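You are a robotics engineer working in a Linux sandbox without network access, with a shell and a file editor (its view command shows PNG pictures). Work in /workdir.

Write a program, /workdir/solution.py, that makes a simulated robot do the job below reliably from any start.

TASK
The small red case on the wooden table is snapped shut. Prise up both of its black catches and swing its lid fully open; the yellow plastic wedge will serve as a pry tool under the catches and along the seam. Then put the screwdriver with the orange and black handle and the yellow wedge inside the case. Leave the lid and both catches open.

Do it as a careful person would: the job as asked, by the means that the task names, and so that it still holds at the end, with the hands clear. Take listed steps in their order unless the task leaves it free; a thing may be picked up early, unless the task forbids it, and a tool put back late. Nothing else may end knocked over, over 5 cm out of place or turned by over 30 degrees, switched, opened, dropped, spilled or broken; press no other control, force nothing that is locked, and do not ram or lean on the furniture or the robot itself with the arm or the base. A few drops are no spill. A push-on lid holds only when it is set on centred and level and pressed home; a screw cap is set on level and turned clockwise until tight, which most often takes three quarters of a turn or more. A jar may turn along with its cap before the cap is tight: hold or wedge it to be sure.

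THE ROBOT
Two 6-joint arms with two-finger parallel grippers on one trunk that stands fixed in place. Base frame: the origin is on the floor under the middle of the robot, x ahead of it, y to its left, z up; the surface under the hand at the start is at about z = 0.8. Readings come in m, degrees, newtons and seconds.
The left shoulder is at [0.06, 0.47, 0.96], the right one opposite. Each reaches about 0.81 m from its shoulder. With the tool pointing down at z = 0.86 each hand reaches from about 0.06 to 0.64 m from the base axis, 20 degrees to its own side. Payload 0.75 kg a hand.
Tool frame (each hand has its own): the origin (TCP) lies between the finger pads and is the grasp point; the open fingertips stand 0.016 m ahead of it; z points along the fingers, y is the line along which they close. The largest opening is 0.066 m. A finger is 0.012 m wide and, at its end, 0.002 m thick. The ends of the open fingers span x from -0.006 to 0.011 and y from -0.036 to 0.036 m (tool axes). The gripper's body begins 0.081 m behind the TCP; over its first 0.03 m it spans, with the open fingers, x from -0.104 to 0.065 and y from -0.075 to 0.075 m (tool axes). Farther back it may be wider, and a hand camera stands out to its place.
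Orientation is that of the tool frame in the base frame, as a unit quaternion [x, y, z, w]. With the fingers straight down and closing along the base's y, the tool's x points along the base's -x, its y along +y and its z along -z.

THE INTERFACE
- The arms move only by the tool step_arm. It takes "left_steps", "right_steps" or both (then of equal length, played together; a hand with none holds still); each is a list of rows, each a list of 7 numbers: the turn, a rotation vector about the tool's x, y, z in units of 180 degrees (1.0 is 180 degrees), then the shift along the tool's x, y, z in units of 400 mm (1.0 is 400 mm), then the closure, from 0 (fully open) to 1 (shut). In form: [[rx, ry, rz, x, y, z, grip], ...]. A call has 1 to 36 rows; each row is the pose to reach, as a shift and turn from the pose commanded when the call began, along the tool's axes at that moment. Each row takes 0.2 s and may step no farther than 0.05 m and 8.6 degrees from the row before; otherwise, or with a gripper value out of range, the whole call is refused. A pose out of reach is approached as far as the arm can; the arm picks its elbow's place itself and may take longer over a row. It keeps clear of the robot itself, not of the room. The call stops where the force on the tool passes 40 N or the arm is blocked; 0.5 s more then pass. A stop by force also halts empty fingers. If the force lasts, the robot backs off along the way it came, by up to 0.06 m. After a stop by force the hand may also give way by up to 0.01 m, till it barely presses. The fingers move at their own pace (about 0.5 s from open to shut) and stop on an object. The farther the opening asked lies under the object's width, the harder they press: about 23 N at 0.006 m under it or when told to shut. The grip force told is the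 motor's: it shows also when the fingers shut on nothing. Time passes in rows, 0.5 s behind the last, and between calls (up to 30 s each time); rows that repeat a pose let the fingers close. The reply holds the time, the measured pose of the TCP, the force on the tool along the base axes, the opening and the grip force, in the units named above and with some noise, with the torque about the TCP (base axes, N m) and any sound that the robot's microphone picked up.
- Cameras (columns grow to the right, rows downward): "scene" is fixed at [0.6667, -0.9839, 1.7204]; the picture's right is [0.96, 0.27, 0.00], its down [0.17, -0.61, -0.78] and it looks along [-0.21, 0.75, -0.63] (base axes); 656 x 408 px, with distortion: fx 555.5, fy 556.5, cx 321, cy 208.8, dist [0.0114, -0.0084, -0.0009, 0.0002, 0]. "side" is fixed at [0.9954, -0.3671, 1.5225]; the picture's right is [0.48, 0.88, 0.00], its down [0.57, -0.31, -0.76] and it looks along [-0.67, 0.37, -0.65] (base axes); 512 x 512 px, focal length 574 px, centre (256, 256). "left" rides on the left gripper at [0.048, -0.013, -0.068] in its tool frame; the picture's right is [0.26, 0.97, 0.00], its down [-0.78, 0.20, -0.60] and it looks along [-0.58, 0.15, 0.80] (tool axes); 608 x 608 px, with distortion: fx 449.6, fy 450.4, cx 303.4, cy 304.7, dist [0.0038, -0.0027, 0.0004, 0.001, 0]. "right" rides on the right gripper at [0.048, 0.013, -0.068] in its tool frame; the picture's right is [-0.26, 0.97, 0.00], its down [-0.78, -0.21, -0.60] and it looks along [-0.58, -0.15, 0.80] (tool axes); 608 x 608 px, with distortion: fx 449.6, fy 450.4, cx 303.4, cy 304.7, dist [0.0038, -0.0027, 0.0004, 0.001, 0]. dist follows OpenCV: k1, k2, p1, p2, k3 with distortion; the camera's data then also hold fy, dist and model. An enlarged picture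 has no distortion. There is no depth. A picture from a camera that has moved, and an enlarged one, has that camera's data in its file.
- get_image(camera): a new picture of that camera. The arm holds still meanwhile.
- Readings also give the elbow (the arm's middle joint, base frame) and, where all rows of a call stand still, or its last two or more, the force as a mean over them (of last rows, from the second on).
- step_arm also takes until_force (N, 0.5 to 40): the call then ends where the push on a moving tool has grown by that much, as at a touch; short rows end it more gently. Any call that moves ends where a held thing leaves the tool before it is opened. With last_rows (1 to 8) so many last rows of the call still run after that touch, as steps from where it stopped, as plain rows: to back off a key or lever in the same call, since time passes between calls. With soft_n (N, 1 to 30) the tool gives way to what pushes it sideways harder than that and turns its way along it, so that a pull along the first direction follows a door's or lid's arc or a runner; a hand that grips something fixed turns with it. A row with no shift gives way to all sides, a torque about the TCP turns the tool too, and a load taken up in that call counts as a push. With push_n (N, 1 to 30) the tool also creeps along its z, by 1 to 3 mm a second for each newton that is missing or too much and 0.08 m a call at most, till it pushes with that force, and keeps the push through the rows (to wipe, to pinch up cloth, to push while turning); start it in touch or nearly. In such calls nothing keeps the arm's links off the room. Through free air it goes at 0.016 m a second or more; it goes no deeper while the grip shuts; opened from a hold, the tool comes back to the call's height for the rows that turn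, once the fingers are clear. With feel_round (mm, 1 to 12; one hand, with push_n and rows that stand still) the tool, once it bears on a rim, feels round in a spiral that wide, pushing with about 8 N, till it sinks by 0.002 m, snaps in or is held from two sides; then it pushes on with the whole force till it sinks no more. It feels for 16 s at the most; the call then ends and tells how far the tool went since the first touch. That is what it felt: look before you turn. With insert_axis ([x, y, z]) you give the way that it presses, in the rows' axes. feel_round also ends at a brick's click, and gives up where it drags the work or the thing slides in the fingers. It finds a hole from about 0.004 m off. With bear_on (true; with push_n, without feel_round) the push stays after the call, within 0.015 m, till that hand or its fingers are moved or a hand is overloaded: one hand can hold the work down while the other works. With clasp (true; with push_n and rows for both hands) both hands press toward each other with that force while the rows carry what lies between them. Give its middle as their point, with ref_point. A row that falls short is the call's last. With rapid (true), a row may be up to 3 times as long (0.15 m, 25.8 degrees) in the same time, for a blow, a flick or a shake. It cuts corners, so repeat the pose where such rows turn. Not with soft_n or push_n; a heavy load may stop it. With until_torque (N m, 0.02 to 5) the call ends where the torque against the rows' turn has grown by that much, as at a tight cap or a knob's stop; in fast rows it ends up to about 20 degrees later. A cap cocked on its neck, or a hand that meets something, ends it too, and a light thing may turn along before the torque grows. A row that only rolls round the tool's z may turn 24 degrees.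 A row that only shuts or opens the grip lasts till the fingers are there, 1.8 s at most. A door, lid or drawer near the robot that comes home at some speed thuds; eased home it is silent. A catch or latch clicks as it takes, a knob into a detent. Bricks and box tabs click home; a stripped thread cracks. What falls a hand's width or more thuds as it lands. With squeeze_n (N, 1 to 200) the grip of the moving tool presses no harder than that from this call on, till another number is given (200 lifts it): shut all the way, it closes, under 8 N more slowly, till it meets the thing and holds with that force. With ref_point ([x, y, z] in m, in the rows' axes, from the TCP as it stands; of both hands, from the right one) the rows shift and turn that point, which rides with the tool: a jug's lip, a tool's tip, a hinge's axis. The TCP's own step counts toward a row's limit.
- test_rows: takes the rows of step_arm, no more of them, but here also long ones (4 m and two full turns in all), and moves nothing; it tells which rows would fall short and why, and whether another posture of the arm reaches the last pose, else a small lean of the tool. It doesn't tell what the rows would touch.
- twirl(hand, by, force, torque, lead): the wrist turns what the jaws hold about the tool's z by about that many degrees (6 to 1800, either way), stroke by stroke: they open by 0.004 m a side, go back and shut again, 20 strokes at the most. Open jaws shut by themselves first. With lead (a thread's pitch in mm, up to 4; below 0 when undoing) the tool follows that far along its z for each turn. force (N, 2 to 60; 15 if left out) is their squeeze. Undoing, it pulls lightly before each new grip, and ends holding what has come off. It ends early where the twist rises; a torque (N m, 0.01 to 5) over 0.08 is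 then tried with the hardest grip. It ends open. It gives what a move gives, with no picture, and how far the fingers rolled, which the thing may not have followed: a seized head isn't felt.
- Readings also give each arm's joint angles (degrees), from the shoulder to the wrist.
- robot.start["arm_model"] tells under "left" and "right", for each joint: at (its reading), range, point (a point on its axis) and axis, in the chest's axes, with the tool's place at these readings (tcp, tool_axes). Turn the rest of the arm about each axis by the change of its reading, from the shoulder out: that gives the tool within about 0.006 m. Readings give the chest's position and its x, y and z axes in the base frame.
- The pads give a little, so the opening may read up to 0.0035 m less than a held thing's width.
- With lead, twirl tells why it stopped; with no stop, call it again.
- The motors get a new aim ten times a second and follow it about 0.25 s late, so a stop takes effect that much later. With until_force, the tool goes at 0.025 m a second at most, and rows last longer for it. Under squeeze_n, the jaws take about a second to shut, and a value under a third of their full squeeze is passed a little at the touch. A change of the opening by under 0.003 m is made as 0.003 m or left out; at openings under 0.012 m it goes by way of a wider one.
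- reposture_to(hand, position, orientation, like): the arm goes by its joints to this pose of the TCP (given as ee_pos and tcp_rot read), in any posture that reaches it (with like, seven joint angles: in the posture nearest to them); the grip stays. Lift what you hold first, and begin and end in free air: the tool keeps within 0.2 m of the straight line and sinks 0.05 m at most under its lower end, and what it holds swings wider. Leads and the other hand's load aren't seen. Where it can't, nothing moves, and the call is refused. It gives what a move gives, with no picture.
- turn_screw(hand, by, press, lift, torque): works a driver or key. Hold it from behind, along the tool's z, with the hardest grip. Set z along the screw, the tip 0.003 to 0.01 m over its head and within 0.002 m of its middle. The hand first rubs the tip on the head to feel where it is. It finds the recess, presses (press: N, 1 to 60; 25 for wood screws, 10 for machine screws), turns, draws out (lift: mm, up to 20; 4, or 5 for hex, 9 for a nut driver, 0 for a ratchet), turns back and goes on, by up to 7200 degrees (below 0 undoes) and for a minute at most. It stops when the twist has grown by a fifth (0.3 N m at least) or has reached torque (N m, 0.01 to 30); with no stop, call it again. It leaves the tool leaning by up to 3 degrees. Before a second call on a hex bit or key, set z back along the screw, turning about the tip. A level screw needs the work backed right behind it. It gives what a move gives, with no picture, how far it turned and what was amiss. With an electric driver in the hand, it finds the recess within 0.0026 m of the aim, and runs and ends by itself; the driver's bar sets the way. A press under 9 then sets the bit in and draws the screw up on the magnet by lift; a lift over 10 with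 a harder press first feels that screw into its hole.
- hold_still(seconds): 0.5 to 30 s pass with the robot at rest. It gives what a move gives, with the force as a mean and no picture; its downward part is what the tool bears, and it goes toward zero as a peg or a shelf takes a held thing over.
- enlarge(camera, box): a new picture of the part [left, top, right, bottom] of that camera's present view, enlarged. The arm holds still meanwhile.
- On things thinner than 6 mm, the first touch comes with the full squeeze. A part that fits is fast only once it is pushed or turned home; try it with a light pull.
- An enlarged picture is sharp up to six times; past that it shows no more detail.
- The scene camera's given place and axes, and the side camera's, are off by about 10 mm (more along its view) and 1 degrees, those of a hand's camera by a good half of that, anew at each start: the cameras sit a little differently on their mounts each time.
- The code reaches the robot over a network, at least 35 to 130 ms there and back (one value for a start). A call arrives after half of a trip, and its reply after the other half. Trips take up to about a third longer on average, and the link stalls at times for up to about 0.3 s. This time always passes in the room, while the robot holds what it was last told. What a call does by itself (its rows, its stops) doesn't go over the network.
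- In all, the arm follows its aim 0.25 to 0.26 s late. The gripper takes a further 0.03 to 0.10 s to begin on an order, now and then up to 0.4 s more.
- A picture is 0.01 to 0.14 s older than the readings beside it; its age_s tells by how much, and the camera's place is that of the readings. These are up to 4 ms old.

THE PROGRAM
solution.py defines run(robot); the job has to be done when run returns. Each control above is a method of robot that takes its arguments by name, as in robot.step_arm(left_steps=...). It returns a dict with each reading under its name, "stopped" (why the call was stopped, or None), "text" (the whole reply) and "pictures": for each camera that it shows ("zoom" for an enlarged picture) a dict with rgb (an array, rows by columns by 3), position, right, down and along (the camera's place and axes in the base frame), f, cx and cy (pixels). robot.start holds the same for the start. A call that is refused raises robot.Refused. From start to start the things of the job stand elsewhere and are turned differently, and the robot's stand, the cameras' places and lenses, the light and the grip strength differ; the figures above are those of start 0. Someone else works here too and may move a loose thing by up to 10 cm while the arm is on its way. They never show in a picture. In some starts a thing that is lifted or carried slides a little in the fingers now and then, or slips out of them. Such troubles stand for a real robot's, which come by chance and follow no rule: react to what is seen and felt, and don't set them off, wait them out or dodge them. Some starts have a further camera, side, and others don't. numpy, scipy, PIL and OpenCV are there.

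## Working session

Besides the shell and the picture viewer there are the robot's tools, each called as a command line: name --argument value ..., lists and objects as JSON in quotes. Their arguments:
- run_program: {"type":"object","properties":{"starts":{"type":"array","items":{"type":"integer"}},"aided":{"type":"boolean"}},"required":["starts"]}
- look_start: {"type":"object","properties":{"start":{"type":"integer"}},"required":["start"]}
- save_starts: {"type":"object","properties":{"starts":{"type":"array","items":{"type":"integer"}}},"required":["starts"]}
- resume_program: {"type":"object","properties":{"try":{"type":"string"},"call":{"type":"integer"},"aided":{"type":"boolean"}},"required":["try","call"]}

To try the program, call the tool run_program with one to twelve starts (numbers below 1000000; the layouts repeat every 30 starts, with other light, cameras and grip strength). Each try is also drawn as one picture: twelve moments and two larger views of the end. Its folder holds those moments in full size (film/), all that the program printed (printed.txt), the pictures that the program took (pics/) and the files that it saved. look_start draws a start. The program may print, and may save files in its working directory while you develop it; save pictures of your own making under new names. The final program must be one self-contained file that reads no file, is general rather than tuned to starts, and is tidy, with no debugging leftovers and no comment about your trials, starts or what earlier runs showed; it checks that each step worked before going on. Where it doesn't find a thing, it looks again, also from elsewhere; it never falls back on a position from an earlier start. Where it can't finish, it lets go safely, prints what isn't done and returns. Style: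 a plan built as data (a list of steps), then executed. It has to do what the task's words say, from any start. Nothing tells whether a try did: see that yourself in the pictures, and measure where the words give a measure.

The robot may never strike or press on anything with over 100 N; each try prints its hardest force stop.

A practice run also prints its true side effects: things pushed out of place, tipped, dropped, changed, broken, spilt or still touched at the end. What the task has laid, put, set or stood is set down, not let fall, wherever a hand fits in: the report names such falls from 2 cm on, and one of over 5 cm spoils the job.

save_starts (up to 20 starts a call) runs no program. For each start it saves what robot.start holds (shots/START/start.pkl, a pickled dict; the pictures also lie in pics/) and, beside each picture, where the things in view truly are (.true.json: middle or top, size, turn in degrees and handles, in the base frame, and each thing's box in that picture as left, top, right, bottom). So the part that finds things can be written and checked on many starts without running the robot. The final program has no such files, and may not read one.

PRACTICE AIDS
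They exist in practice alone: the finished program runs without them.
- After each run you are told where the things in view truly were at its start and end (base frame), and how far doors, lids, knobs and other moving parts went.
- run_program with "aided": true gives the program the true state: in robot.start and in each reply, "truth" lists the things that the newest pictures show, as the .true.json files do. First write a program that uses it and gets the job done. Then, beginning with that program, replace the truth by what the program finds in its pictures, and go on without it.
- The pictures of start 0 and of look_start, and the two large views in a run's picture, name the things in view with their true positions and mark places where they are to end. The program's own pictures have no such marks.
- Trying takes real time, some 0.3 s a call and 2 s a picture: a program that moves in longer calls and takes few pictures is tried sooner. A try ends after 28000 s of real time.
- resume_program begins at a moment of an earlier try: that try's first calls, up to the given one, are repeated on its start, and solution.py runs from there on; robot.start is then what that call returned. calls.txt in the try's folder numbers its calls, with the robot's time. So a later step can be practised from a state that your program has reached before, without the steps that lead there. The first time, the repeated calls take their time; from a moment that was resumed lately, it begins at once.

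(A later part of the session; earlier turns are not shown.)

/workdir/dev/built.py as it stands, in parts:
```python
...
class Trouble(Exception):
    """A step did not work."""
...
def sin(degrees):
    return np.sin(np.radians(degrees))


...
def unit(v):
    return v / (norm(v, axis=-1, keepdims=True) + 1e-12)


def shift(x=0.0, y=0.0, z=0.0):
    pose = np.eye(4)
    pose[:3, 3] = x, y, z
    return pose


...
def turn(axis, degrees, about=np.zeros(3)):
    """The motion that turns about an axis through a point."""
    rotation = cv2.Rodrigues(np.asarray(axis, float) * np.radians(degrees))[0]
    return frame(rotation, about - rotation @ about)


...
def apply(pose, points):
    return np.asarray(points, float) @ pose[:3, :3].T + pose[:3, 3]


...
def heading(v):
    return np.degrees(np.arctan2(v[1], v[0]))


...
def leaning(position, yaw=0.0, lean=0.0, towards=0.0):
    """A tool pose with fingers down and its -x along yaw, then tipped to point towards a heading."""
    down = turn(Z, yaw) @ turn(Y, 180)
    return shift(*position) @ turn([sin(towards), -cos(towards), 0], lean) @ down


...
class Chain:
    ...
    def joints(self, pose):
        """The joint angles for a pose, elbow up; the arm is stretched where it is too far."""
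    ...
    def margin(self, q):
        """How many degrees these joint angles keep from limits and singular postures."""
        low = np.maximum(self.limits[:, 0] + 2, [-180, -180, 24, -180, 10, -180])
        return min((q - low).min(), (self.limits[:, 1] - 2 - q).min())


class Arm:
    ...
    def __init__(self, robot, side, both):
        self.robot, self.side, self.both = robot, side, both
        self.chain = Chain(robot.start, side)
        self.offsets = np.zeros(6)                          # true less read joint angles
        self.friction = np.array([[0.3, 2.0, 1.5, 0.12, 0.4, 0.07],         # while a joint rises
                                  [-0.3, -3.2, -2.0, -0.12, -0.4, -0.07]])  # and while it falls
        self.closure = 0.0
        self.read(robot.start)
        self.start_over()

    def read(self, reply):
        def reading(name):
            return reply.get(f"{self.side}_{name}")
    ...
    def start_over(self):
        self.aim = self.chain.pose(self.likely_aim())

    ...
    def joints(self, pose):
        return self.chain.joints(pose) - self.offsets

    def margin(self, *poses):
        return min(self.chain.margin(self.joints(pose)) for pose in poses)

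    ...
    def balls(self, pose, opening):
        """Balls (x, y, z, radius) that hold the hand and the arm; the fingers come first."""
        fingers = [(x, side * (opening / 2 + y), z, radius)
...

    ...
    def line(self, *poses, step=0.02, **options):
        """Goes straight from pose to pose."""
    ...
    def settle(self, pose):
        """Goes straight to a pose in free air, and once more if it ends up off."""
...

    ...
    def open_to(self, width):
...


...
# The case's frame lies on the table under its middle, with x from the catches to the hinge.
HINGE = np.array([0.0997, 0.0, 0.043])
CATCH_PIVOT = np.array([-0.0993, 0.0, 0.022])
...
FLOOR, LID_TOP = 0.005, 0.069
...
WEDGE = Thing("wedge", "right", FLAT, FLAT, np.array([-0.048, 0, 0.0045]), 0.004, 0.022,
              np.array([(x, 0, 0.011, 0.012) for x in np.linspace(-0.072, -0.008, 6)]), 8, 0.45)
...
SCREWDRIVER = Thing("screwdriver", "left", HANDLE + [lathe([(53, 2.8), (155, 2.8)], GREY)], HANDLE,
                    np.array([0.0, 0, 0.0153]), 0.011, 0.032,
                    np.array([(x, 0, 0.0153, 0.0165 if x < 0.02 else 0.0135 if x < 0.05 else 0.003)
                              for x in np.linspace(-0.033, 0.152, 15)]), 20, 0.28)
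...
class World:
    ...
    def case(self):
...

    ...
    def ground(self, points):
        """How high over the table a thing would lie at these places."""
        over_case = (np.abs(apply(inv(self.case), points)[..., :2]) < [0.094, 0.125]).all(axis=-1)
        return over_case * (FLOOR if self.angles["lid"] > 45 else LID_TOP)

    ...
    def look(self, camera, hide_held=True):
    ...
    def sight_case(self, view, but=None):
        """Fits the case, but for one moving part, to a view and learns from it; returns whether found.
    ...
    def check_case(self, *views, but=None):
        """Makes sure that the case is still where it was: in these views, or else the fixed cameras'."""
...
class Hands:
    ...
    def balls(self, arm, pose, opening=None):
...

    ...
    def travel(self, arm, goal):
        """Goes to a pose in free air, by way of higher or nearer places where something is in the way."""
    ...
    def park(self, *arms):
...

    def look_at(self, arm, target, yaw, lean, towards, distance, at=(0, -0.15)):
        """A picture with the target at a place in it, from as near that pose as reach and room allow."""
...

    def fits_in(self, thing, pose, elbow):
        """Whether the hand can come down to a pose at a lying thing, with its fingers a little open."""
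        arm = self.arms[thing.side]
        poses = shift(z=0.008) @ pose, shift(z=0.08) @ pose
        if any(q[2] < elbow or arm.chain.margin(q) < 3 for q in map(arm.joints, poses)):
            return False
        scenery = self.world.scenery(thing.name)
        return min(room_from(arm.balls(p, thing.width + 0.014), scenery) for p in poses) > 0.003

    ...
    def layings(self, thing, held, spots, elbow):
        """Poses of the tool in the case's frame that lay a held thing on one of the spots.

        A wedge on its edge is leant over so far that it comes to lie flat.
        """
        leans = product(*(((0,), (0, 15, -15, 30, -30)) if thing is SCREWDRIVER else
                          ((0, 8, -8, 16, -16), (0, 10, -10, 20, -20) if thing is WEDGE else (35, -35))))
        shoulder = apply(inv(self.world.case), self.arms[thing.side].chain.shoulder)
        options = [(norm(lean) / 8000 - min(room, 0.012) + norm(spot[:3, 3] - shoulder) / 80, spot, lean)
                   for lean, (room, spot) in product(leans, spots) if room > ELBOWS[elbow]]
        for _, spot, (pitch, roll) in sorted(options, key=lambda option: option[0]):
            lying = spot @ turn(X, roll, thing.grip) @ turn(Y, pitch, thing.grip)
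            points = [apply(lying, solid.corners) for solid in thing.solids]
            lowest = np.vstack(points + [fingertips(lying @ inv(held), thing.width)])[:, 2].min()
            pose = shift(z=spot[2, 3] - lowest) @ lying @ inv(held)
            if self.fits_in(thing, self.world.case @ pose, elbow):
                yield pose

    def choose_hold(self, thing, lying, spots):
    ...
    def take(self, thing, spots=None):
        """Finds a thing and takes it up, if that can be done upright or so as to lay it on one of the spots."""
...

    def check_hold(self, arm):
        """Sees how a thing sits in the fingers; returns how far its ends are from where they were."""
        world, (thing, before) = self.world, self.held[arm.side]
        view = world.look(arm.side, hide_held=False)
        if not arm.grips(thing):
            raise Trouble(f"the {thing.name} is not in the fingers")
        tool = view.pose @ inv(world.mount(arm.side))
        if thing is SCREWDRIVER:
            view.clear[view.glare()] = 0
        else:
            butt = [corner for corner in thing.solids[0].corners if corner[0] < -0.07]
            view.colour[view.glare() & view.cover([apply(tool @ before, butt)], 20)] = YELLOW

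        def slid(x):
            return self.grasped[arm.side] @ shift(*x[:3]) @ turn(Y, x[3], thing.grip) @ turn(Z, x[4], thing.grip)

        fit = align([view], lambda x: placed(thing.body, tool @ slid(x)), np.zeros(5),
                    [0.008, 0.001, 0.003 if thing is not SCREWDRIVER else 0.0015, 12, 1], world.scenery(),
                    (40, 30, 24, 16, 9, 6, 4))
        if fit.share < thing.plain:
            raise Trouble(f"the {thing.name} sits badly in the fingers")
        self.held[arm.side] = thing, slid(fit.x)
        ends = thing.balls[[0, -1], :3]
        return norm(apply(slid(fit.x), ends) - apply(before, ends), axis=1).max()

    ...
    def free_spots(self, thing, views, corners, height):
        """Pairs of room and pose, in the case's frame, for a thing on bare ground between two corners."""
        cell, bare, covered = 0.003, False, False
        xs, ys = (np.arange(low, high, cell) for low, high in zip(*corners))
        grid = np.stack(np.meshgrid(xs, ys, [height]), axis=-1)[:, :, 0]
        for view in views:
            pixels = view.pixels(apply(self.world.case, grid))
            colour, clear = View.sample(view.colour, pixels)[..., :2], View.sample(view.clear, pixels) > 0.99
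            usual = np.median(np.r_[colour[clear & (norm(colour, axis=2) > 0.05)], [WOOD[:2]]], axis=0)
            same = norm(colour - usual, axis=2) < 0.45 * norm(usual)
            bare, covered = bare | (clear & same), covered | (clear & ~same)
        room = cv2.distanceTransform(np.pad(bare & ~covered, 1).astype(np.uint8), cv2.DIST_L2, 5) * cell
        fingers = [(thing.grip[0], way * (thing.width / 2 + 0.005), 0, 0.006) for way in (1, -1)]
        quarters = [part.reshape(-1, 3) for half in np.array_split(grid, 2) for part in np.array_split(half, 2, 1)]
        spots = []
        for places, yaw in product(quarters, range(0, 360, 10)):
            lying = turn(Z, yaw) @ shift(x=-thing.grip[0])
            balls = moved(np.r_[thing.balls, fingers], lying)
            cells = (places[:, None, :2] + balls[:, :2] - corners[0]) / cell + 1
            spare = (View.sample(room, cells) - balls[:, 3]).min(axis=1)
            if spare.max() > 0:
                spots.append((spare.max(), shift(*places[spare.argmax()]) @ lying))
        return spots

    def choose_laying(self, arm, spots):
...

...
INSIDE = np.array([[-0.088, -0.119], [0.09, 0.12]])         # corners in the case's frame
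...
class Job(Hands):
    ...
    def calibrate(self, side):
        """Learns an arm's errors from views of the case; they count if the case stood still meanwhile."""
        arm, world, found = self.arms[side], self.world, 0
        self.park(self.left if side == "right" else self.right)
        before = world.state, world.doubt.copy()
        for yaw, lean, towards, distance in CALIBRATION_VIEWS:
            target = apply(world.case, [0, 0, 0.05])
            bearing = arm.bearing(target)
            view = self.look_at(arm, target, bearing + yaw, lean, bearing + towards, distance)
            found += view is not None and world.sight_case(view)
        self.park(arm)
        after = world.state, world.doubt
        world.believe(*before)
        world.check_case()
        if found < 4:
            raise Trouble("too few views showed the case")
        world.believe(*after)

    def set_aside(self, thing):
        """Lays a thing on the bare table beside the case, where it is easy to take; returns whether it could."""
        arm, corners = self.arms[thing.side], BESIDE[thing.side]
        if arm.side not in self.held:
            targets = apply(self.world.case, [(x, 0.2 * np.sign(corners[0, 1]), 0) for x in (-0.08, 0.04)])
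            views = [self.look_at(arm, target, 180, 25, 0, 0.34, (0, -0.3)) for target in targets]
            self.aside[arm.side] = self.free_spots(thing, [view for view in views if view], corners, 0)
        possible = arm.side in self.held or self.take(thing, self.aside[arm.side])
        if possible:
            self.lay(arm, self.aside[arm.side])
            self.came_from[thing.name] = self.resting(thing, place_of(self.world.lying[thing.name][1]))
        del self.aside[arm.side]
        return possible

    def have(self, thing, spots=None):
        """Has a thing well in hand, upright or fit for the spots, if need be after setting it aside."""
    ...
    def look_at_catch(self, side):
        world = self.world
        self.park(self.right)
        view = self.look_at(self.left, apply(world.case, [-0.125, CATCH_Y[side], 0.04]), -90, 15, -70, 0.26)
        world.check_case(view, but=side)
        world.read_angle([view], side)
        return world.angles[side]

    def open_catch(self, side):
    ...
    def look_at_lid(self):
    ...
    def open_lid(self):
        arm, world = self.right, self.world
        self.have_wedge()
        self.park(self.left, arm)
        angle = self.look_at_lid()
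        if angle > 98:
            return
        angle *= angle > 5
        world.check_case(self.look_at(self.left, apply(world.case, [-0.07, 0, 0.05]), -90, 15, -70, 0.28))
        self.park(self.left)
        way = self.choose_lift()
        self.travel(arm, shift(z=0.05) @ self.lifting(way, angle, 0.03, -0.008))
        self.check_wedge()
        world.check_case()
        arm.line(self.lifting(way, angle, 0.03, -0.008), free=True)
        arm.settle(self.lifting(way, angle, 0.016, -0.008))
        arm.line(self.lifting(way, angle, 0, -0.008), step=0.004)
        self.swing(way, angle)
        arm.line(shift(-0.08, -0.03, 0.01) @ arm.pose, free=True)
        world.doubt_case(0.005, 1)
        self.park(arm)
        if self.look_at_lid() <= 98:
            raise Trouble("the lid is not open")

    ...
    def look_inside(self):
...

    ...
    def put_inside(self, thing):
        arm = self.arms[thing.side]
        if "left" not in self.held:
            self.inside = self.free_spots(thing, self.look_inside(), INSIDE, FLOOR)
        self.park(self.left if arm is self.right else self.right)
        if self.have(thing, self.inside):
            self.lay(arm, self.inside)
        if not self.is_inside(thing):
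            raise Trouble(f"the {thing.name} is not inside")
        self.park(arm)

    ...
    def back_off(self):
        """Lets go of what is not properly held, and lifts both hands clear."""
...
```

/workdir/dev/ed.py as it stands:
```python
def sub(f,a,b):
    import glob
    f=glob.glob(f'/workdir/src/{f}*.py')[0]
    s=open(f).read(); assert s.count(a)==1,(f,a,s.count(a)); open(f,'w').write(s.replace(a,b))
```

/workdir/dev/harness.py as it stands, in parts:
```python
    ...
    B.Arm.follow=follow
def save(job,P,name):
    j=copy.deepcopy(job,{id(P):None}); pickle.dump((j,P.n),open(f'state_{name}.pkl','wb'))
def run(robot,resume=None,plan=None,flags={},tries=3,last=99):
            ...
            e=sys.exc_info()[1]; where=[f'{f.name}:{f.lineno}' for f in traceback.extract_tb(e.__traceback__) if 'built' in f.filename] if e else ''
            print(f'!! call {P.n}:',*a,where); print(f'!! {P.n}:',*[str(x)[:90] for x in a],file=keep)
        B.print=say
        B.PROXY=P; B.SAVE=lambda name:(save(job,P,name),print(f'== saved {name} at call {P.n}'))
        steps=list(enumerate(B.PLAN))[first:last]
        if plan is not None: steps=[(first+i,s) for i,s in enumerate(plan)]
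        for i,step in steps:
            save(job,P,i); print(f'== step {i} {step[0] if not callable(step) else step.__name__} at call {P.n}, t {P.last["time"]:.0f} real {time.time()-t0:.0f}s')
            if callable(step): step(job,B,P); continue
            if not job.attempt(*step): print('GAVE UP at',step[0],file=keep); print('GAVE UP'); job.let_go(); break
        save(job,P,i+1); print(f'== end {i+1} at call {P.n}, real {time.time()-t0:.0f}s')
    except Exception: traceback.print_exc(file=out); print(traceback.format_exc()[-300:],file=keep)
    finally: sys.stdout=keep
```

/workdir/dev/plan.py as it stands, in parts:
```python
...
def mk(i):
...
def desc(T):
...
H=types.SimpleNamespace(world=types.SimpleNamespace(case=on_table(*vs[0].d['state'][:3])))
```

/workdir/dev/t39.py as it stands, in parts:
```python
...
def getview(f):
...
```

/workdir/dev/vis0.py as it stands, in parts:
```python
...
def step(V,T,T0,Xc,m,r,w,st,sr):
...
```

```bash
cd /workdir && awk '/^--- 257 /{f=1} /^--- 258 /{f=0} f' runs/028_start124/texts.txt | grep -v '^right' | cut -c1-330; cat > dev/t41.py <<'E'
import sys,re,glob,pickle,types,numpy as np,cv2,copy
sys.argv[1:]=['/workdir/src']; exec(open('/workdir/dev/t39.py').read().split('for r in sorted')[0]); np.set_printoptions(precision=3)
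r='/workdir/runs/028_start122'; job=pickle.load(open(r+'/state_9.pkl','rb'))[0]; w=job.world
for d in (w.held,w.lying):
    for k,(t,T) in d.items(): d[k]=(B.SCREWDRIVER if t.name!='wedge' else B.WEDGE,T)
fs=[f for f in sorted(glob.glob(r+'/views/*left.pkl')) if 190<int(f[-12:-9])<208]; print([f[-12:-9] for f in fs])
ims=[]
for pair in (fs[:2],fs[2:4]):
    vs=[getview(f) for f in pair]; 
    for v in vs: w.sight_case(v); ims.append(v.rgb[:,:,::-1].copy())
    S=job.free_spots(B.WEDGE,vs,B.INSIDE,B.FLOOR); print(len(S))
    for room,s in sorted(S,key=lambda s:s[1][1,3])[::4][:22]:
        ok=[e for e in B.ELBOWS if next(job.layings(B.WEDGE,w.held['right'][1],[(1,s)],e),None) is not None]
        print(round(room,4),B.apply(s,B.WEDGE.grip)[:2],round(B.heading(s[:3,0])),ok)
cv2.imwrite('/workdir/dev/a.png',cv2.resize(np.hstack(ims[:2]),None,fx=.8,fy=.8))
E
python dev/t41.py
```

```text
--- 257 step_arm {'left_steps': ([-0.0023, 0.0005, -0.0011, 0.0224, -0.0126, 0.0352, 0.2727], 8)}
time: 601.2
left_ee_pos: [0.2477, 0.1806, 0.8262]
left_tcp_rot: [0.589, 0.748, -0.007, 0.307]
left_wrist_force: [-0.1, 3.6, 9.9]
left_moment: [-0.02, 0.68, -0.2]
left_opening: 0.0479
left_gripper_force: 0.2
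left_joint angles: [65.6, 6.4, 0.0, 144.9, -105.4, 15.4, 90.6]
left_elbow: [0.098, 0.3859, 1.252]
left hand out of reach, approached as far as the arm can: row 6 (row 6: the arm would meet the robot's body; short by 0.003 m and 0.0 degrees)
left joints allow a turn about the tool's z of: [220.0, 0.0]
['192', '195', '197', '202', '204']
64
0.0001 [ 0.002 -0.071] -110 []
0.0009 [-0.034 -0.086] -20 []
0.0013 [-0.034 -0.086] 170 []
0.0025 [-0.016 -0.086] 50 [50, 38, 27]
0.0022 [-0.067  0.01 ] -80 []
0.0014 [-0.061  0.031] -110 []
0.0019 [0.044 0.073] -80 []
0.0005 [0.011 0.052] -20 []
0.0015 [0.008 0.052] -10 []
0.0016 [-0.022  0.049] 180 []
0.002 [0.002 0.052] 0 []
0.0023 [0.002 0.049] 10 []
0.001 [-0.064  0.019] 60 []
0.0001 [-0.061  0.025] 50 []
0.0011 [0.017 0.055] 30 []
0.005 [0.047 0.058] 90 []
54
0.0 [ 0.068 -0.041] -90 []
0.0005 [-0.007 -0.086] 60 []
0.0073 [-0.049  0.055] -120 []
0.0062 [-0.061  0.07 ] -80 []
0.0019 [-0.067 -0.014] 70 []
0.001 [0.056 0.082] -90 []
0.0014 [-0.04   0.058] -160 []
0.0066 [-0.046  0.055] -10 []
0.0026 [-0.034  0.058] 180 []
0.0036 [-0.055  0.043] 40 []
0.0073 [-0.037  0.061] 150 []
0.002 [0.047 0.046] 90 []
0.0013 [0.053 0.064] 50 []
0.0012 [0.056 0.073] 60 []
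```

View /workdir/dev/a.png

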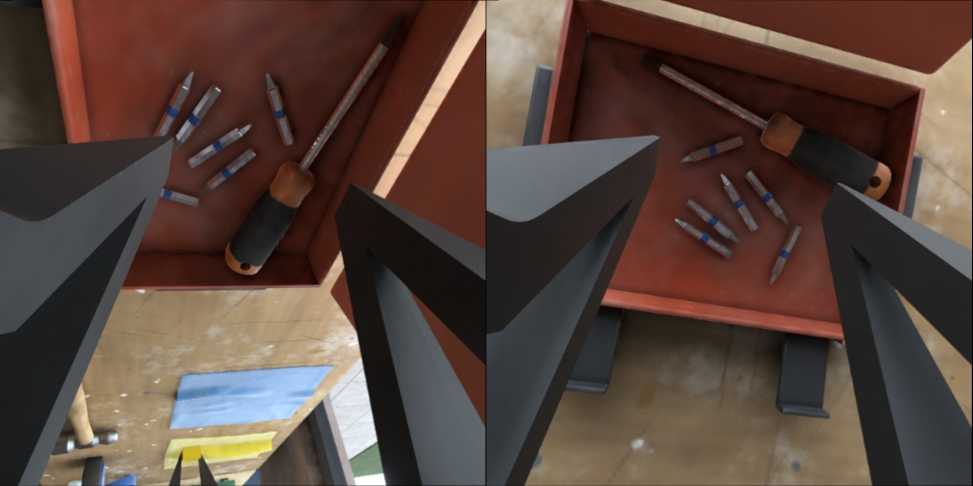

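```bash
cd /workdir && cp -r src dev/src_028 && cat > /tmp/e3.py <<'E'
import sys; sys.path.insert(0,'/workdir/dev')
from ed import sub
sub('p2','''                self.start_over()
                raise Trouble(f"the {self.side} hand fell short")
''','''                self.start_over()
                if gap(self.aim, part[-1])[0] > 0.008:
                    raise Trouble(f"the {self.side} hand fell short")
''')
sub('p7','''        world = self.world
        views = [world.look(camera) for camera in world.fixed]
        with suppress(Trouble):
''','''        world = self.world
        self.park(self.right)
        views = [world.look(camera) for camera in world.fixed]
        views.append(self.look_at(self.left, apply(world.case, [-0.02, 0, 0.08]), -90, 15, -70, 0.33))
        views = [view for view in views if view]
        with suppress(Trouble):
''')
sub('p7','''        self.park(self.left, arm)
        angle = self.look_at_lid()
        if angle > 98:
            return
        angle *= angle > 5
        world.check_case(self.look_at(self.left, apply(world.case, [-0.07, 0, 0.05]), -90, 15, -70, 0.28))
''','''        angle = self.look_at_lid()
        if angle > 98:
            return
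        angle *= angle > 5
''')
sub('p7','''        self.park(arm)
        if self.look_at_lid() <= 98:''','''        if self.look_at_lid() <= 98:''')
# own half first
sub('p6','''        A wedge on its edge is leant over so far that it comes to lie flat.
''','''        A wedge on its edge is leant over so far that it comes to lie flat. As long as it has
        the choice, a hand keeps to its own side and leaves the other side to the other hand.
''')
sub('p6','''        options = [(norm(lean) / 8000''','''        spots = [(room, spot) for room, spot in spots
                 if room > ELBOWS[elbow] and (elbow < BENT or apply(spot, thing.grip)[1] * shoulder[1] > 0)]
        options = [(norm(lean) / 8000''')
sub('p6','''in product(leans, spots) if room > ELBOWS[elbow]]''','''in product(leans, spots)]''')
# fits_in with an opening
sub('p6','''    def fits_in(self, thing, pose, elbow):
        """Whether the hand can come down to a pose at a lying thing, with its fingers a little open."""
''','''    def fits_in(self, thing, pose, elbow, opening=None):
        """Whether the hand can come down to a pose at a lying thing, by default with fingers wider than it."""
''')
sub('p6','arm.balls(p, thing.width + 0.014), scenery)','arm.balls(p, opening or thing.width + 0.014), scenery)')
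sub('p6','''    def check_hold(self, arm):''','''    def drag(self, thing):
        """Draws a thing some way towards open ground, with the fingertips on it; returns whether it could."""
        arm, world = self.arms[thing.side], self.world
        thing, lying = world.lying[thing.name]
        top = apply(lying, thing.grip) + thing.grip[2] * Z
        at, shoulder = apply(inv(world.case), [top, arm.chain.shoulder]) * [1, 1, 0]
        away = unit(at - np.clip(at, -HALF_CASE, HALF_CASE)) + 0.5 * unit(shoulder - at)
        way = 0.04 * world.case[:3, :3] @ unit(0.05 * unit(shoulder) - at if world.ground(top) else away)
        for elbow, lean, towards, yaw in product(ELBOWS, (0, 20, 35, 50), range(0, 360, 45), range(0, 360, 90)):
            pose = leaning(top, heading(lying[:3, 0]) + yaw, lean, towards) @ shift(z=-FINGERTIP)
            if all(self.fits_in(thing, p, elbow, 0.012) for p in (pose, shift(*way) @ pose)):
                arm.open_to(0.012)
                self.travel(arm, shift(z=0.08) @ pose)
                arm.settle(shift(z=0.015) @ pose)
                arm.line(pose, shift(*way) @ pose, step=0.005, push=(-4 * Z, FINGERTIP * Z))
                arm.line(shift(z=0.07) @ arm.pose, free=True)
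                world.lying[thing.name] = thing, shift(*way) @ lying
                return True
        return False

    def check_hold(self, arm):''')
sub('p3','''HINGE = np.array''','''HALF_CASE = np.array([0.094, 0.125, 0.0])
HINGE = np.array''')
sub('p5','''        over_case = (np.abs(apply(inv(self.case), points)[..., :2]) < [0.094, 0.125]).all(axis=-1)
''','''        over_case = (np.abs(apply(inv(self.case), points)) < HALF_CASE)[..., :2].all(axis=-1)
''')
sub('p7','''        possible = arm.side in self.held or self.take(thing, self.aside[arm.side])
        if possible:
            self.lay(arm, self.aside[arm.side])
''','''        spots = self.aside[arm.side]
        possible = (arm.side in self.held or self.take(thing, spots)
                    or any(self.drag(thing) and self.take(thing, spots) for _ in range(2)))
        if possible:
            self.lay(arm, spots)
''')
# last resort: on the bits
sub('p6','''        """Pairs of room and pose, in the case's frame, for a thing on bare ground between two corners."""
        cell, bare, covered = 0.003, False, False
        xs, ys = (np.arange(low, high, cell) for low, high in zip(*corners))
        grid = np.stack(np.meshgrid(xs, ys, [height]), axis=-1)[:, :, 0]
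''','''        """Pairs of room and pose, in the case's frame, for a thing between two corners.

        The ground has to be bare in the views, if any are given.
        """
        cell, shoulder = 0.003, apply(inv(self.world.case), self.arms[thing.side].chain.shoulder)
        xs, ys = (np.arange(low, high, cell) for low, high in zip(*corners))
        grid = np.stack(np.meshgrid(xs, ys, [height]), axis=-1)[:, :, 0]
        bare, covered = np.full(grid.shape[:2], not views), np.full(grid.shape[:2], False)
''')
sub('p6','''            if spare.max() > 0:
                spots.append((spare.max(), shift(*places[spare.argmax()]) @ lying))
''','''            best = (np.minimum(spare, 0.012) - norm(places - shoulder, axis=1) / 200).argmax()
            if spare[best] > 0:
                spots.append((spare[best], shift(*places[best]) @ lying))
''')
sub('p7','''            self.inside = self.free_spots(thing, self.look_inside(), INSIDE, FLOOR)
''','''            on_the_bits = [(0.0021, spot) for _, spot in self.free_spots(thing, [], INSIDE, FLOOR + 0.007)]
            self.inside = self.free_spots(thing, self.look_inside(), INSIDE, FLOOR) + on_the_bits
''')
E
python /tmp/e3.py && cat dev/plan.py | head -70
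```

```text
from load import *
import types
def truth(i):
    T=json.load(open(f'shots/{i}/pics/000_scene.true.json')); T=T if isinstance(T,list) else T['things']
    return {t['name']:t for t in T}
def mk(i):
    st=pickle.load(open(f'shots/{i}/start.pkl','rb')); J=Job(types.SimpleNamespace(start=st)); d=truth(i)
    J.world.state[:3]=d['bit case']['centre'][0]-.0017,d['bit case']['centre'][1],0
    w=[v for k,v in d.items() if 'wedge' in k][0]; s=d['cross screwdriver']
    W=on_table(*w['centre'][:2],w['yaw'])@shift(.04); S=on_table(*s['centre'][:2],s['yaw'])@shift(-.052)
    J.world.lying={'wedge':(WEDGE,W),'screwdriver':(SCREWDRIVER,S)}
    return J,W,S
def desc(T):
    z=T[:3,2]; return f"lean{np.degrees(np.arccos(-z[2])):.0f}"
vs=[getview(f'runs/019_start6/views/{c}_left.pkl') for c in (140,142)]
H=types.SimpleNamespace(world=types.SimpleNamespace(case=on_table(*vs[0].d['state'][:3])))
```

```bash
cd /workdir && python - <<'E'
import sys; sys.path.insert(0,'/workdir/dev')
from ed import sub
sub('p7','''            on_the_bits = [(0.0021, spot) for _, spot in self.free_spots(thing, [], INSIDE, FLOOR + 0.007)]
            self.inside = self.free_spots(thing, self.look_inside(), INSIDE, FLOOR) + on_the_bits
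''','''            on_the_bits = self.free_spots(thing, [], INSIDE, FLOOR + 0.007)     # the last resort
            self.inside = self.free_spots(thing, self.look_inside(), INSIDE, FLOOR)
            self.inside += [(0.0021, spot) for room, spot in on_the_bits if room > 0.005]
''')
s=open('/workdir/dev/harness.py').read()
s=s.replace("def save(job,P,name):",'''SCEN={6:[('lid far',.04,.06,.08,40,0),('outside right wall',-.07,-.143,.05,0,0),('on edge',-.08,-.22,.02,20,60),('front between catches',-.115,-.005,.06,90,0),('on open catch',-.125,-.075,.06,10,0),('lid handle',0,0,.08,100,0)],
      8:[('at side handle',-.03,.158,.05,0,0),('inside left wall',-.045,.102,.055,10,0),('inside front wall',-.07,.05,.055,-90,0),('across wall',-.02,.135,.05,-90,0),('across front',-.11,.02,.06,0,0),('on left catch',-.125,.08,.05,-90,0)],
      9:[('inside right wall',-.02,-.106,.055,0,0),('inside front wall',-.075,-.05,.055,90,0),('on bits',-.02,-.03,.03,30,0),('on screwdriver',.06,-.04,.05,0,0),('corner',.06,-.095,.055,45,0),('on rim',-.03,-.122,.05,0,0)]}
def scenario(B,P,job,i,k):
    if i not in SCEN: return
    name,x,y,z,yaw,roll=SCEN[i][k%6]; thing=B.SCREWDRIVER if i==8 else B.WEDGE; arm=job.arms[thing.side]
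    try:
        job.park(job.left if i!=8 else job.right)
        if i==8: job.inside=job.free_spots(thing,job.look_inside(),B.INSIDE,B.FLOOR); job.have(thing,job.inside)
        held=job.held[arm.side][1]
        for up,pitch,flip in B.product((0,.01,.02,.04),(0,15,-15,30,-30),(0,180)):
            T=job.world.case@B.shift(x,y,z+up+.06*abs(B.sin(pitch)))@B.turn(B.Z,yaw+flip)@B.turn(B.X,roll)@B.turn(B.Y,pitch)@B.shift(*-thing.grip*[1,1,0])@B.inv(held)
            if arm.margin(T)>3 and arm.joints(T)[2]>42 and job.room(arm,T)>.002: break
        else: print('** SCEN',name,'not possible'); return
        job.travel(arm,B.shift(z=.04)@T); arm.line(T); arm.open_to(thing.width+.014); del job.held[arm.side]; print('** SCEN',name,'call',P.n); arm.line(B.shift(z=.06)@T); job.back_off()
    except (B.Trouble,KeyError) as e: print('** SCEN',name,'failed',e); job.back_off()
def save(job,P,name):''')
s=s.replace("            if callable(step): step(job,B,P); continue\n","            if callable(step): step(job,B,P); continue\n            if flags.get('SCEN') is not None and i in SCEN: k=flags['SCEN']; k+=k//6*(i-5); print('scen',SCEN[i][k%6][0],file=keep); scenario(B,P,job,i,k)\n")
s+='''
def ticket():
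    for k in range(99):
        try: os.mkdir(f'/workdir/dev/tickets/{k}'); return k
        except FileExistsError: pass
'''
open('/workdir/dev/harness.py','w').write(s)
E
rm -rf dev/tickets; mkdir dev/tickets; cat > solution.py <<'E'
import sys,random; sys.path.insert(0,'/workdir/dev')
import harness
def run(robot):
    k=harness.ticket()
    harness.run(robot,flags=dict(NOSIDE=k%2,SCEN=k))
E
cat >> dev/plan.py <<'E'
if __name__=='__main__':
  for i in range(20):
    J,W,S=mk(i); t0=time.time()
    for v in vs: v.pose=J.world.case@inv(H.world.case)@v.d['view']['pose']
    up=J.choose_hold(WEDGE,W,None)[0] is not None
    J.world.angles=dict(lid=105,left=80,right=80)
    sp=J.free_spots(SCREWDRIVER,vs,INSIDE,FLOOR); hold,held=J.choose_hold(SCREWDRIVER,S,sp); o=''
    if hold is not None:
        J.held['left']=SCREWDRIVER,held; p=J.choose_laying(J.left,sp); o=(apply(p@held,SCREWDRIVER.grip)[:2],round(J.left.joints(J.world.case@p)[2]),desc(S@hold),round(J.left.joints(S@hold)[2]))
    print(i,'upright',up,'screwdriver',o,round(time.time()-t0,1),flush=True)
E
python dev/plan.py
```

```text
0 upright True screwdriver  2.0
1 upright True screwdriver (array([0.053, 0.061]), 60, 'lean14', 95) 0.2
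2 upright False screwdriver (array([0.053, 0.061]), 67, 'lean10', 96) 0.5
3 upright True screwdriver (array([0.053, 0.061]), 62, 'lean20', 101) 0.4
4 upright True screwdriver (array([0.053, 0.061]), 59, 'lean36', 143) 0.6
5 upright True screwdriver (array([0.053, 0.061]), 66, 'lean10', 83) 0.1
6 upright True screwdriver (array([0.053, 0.061]), 59, 'lean10', 130) 0.2
7 upright True screwdriver (array([0.053, 0.061]), 57, 'lean10', 124) 0.2
8 upright True screwdriver (array([0.053, 0.061]), 59, 'lean10', 96) 0.2
9 upright True screwdriver (array([0.053, 0.061]), 63, 'lean14', 96) 0.3
10 upright True screwdriver (array([0.053, 0.061]), 66, 'lean10', 80) 0.1
11 upright True screwdriver (array([0.053, 0.061]), 62, 'lean10', 65) 0.2
12 upright True screwdriver (array([0.053, 0.061]), 59, 'lean10', 93) 0.1
13 upright True screwdriver (array([0.053, 0.061]), 62, 'lean20', 80) 0.4
14 upright True screwdriver (array([0.053, 0.061]), 58, 'lean10', 120) 0.2
15 upright True screwdriver (array([0.053, 0.061]), 67, 'lean10', 74) 0.2
16 upright True screwdriver  0.7
17 upright True screwdriver (array([0.053, 0.061]), 57, 'lean10', 104) 0.1
18 upright True screwdriver (array([0.053, 0.061]), 60, 'lean20', 108) 0.4
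19 upright True screwdriver (array([0.053, 0.061]), 58, 'lean10', 78) 0.2
```

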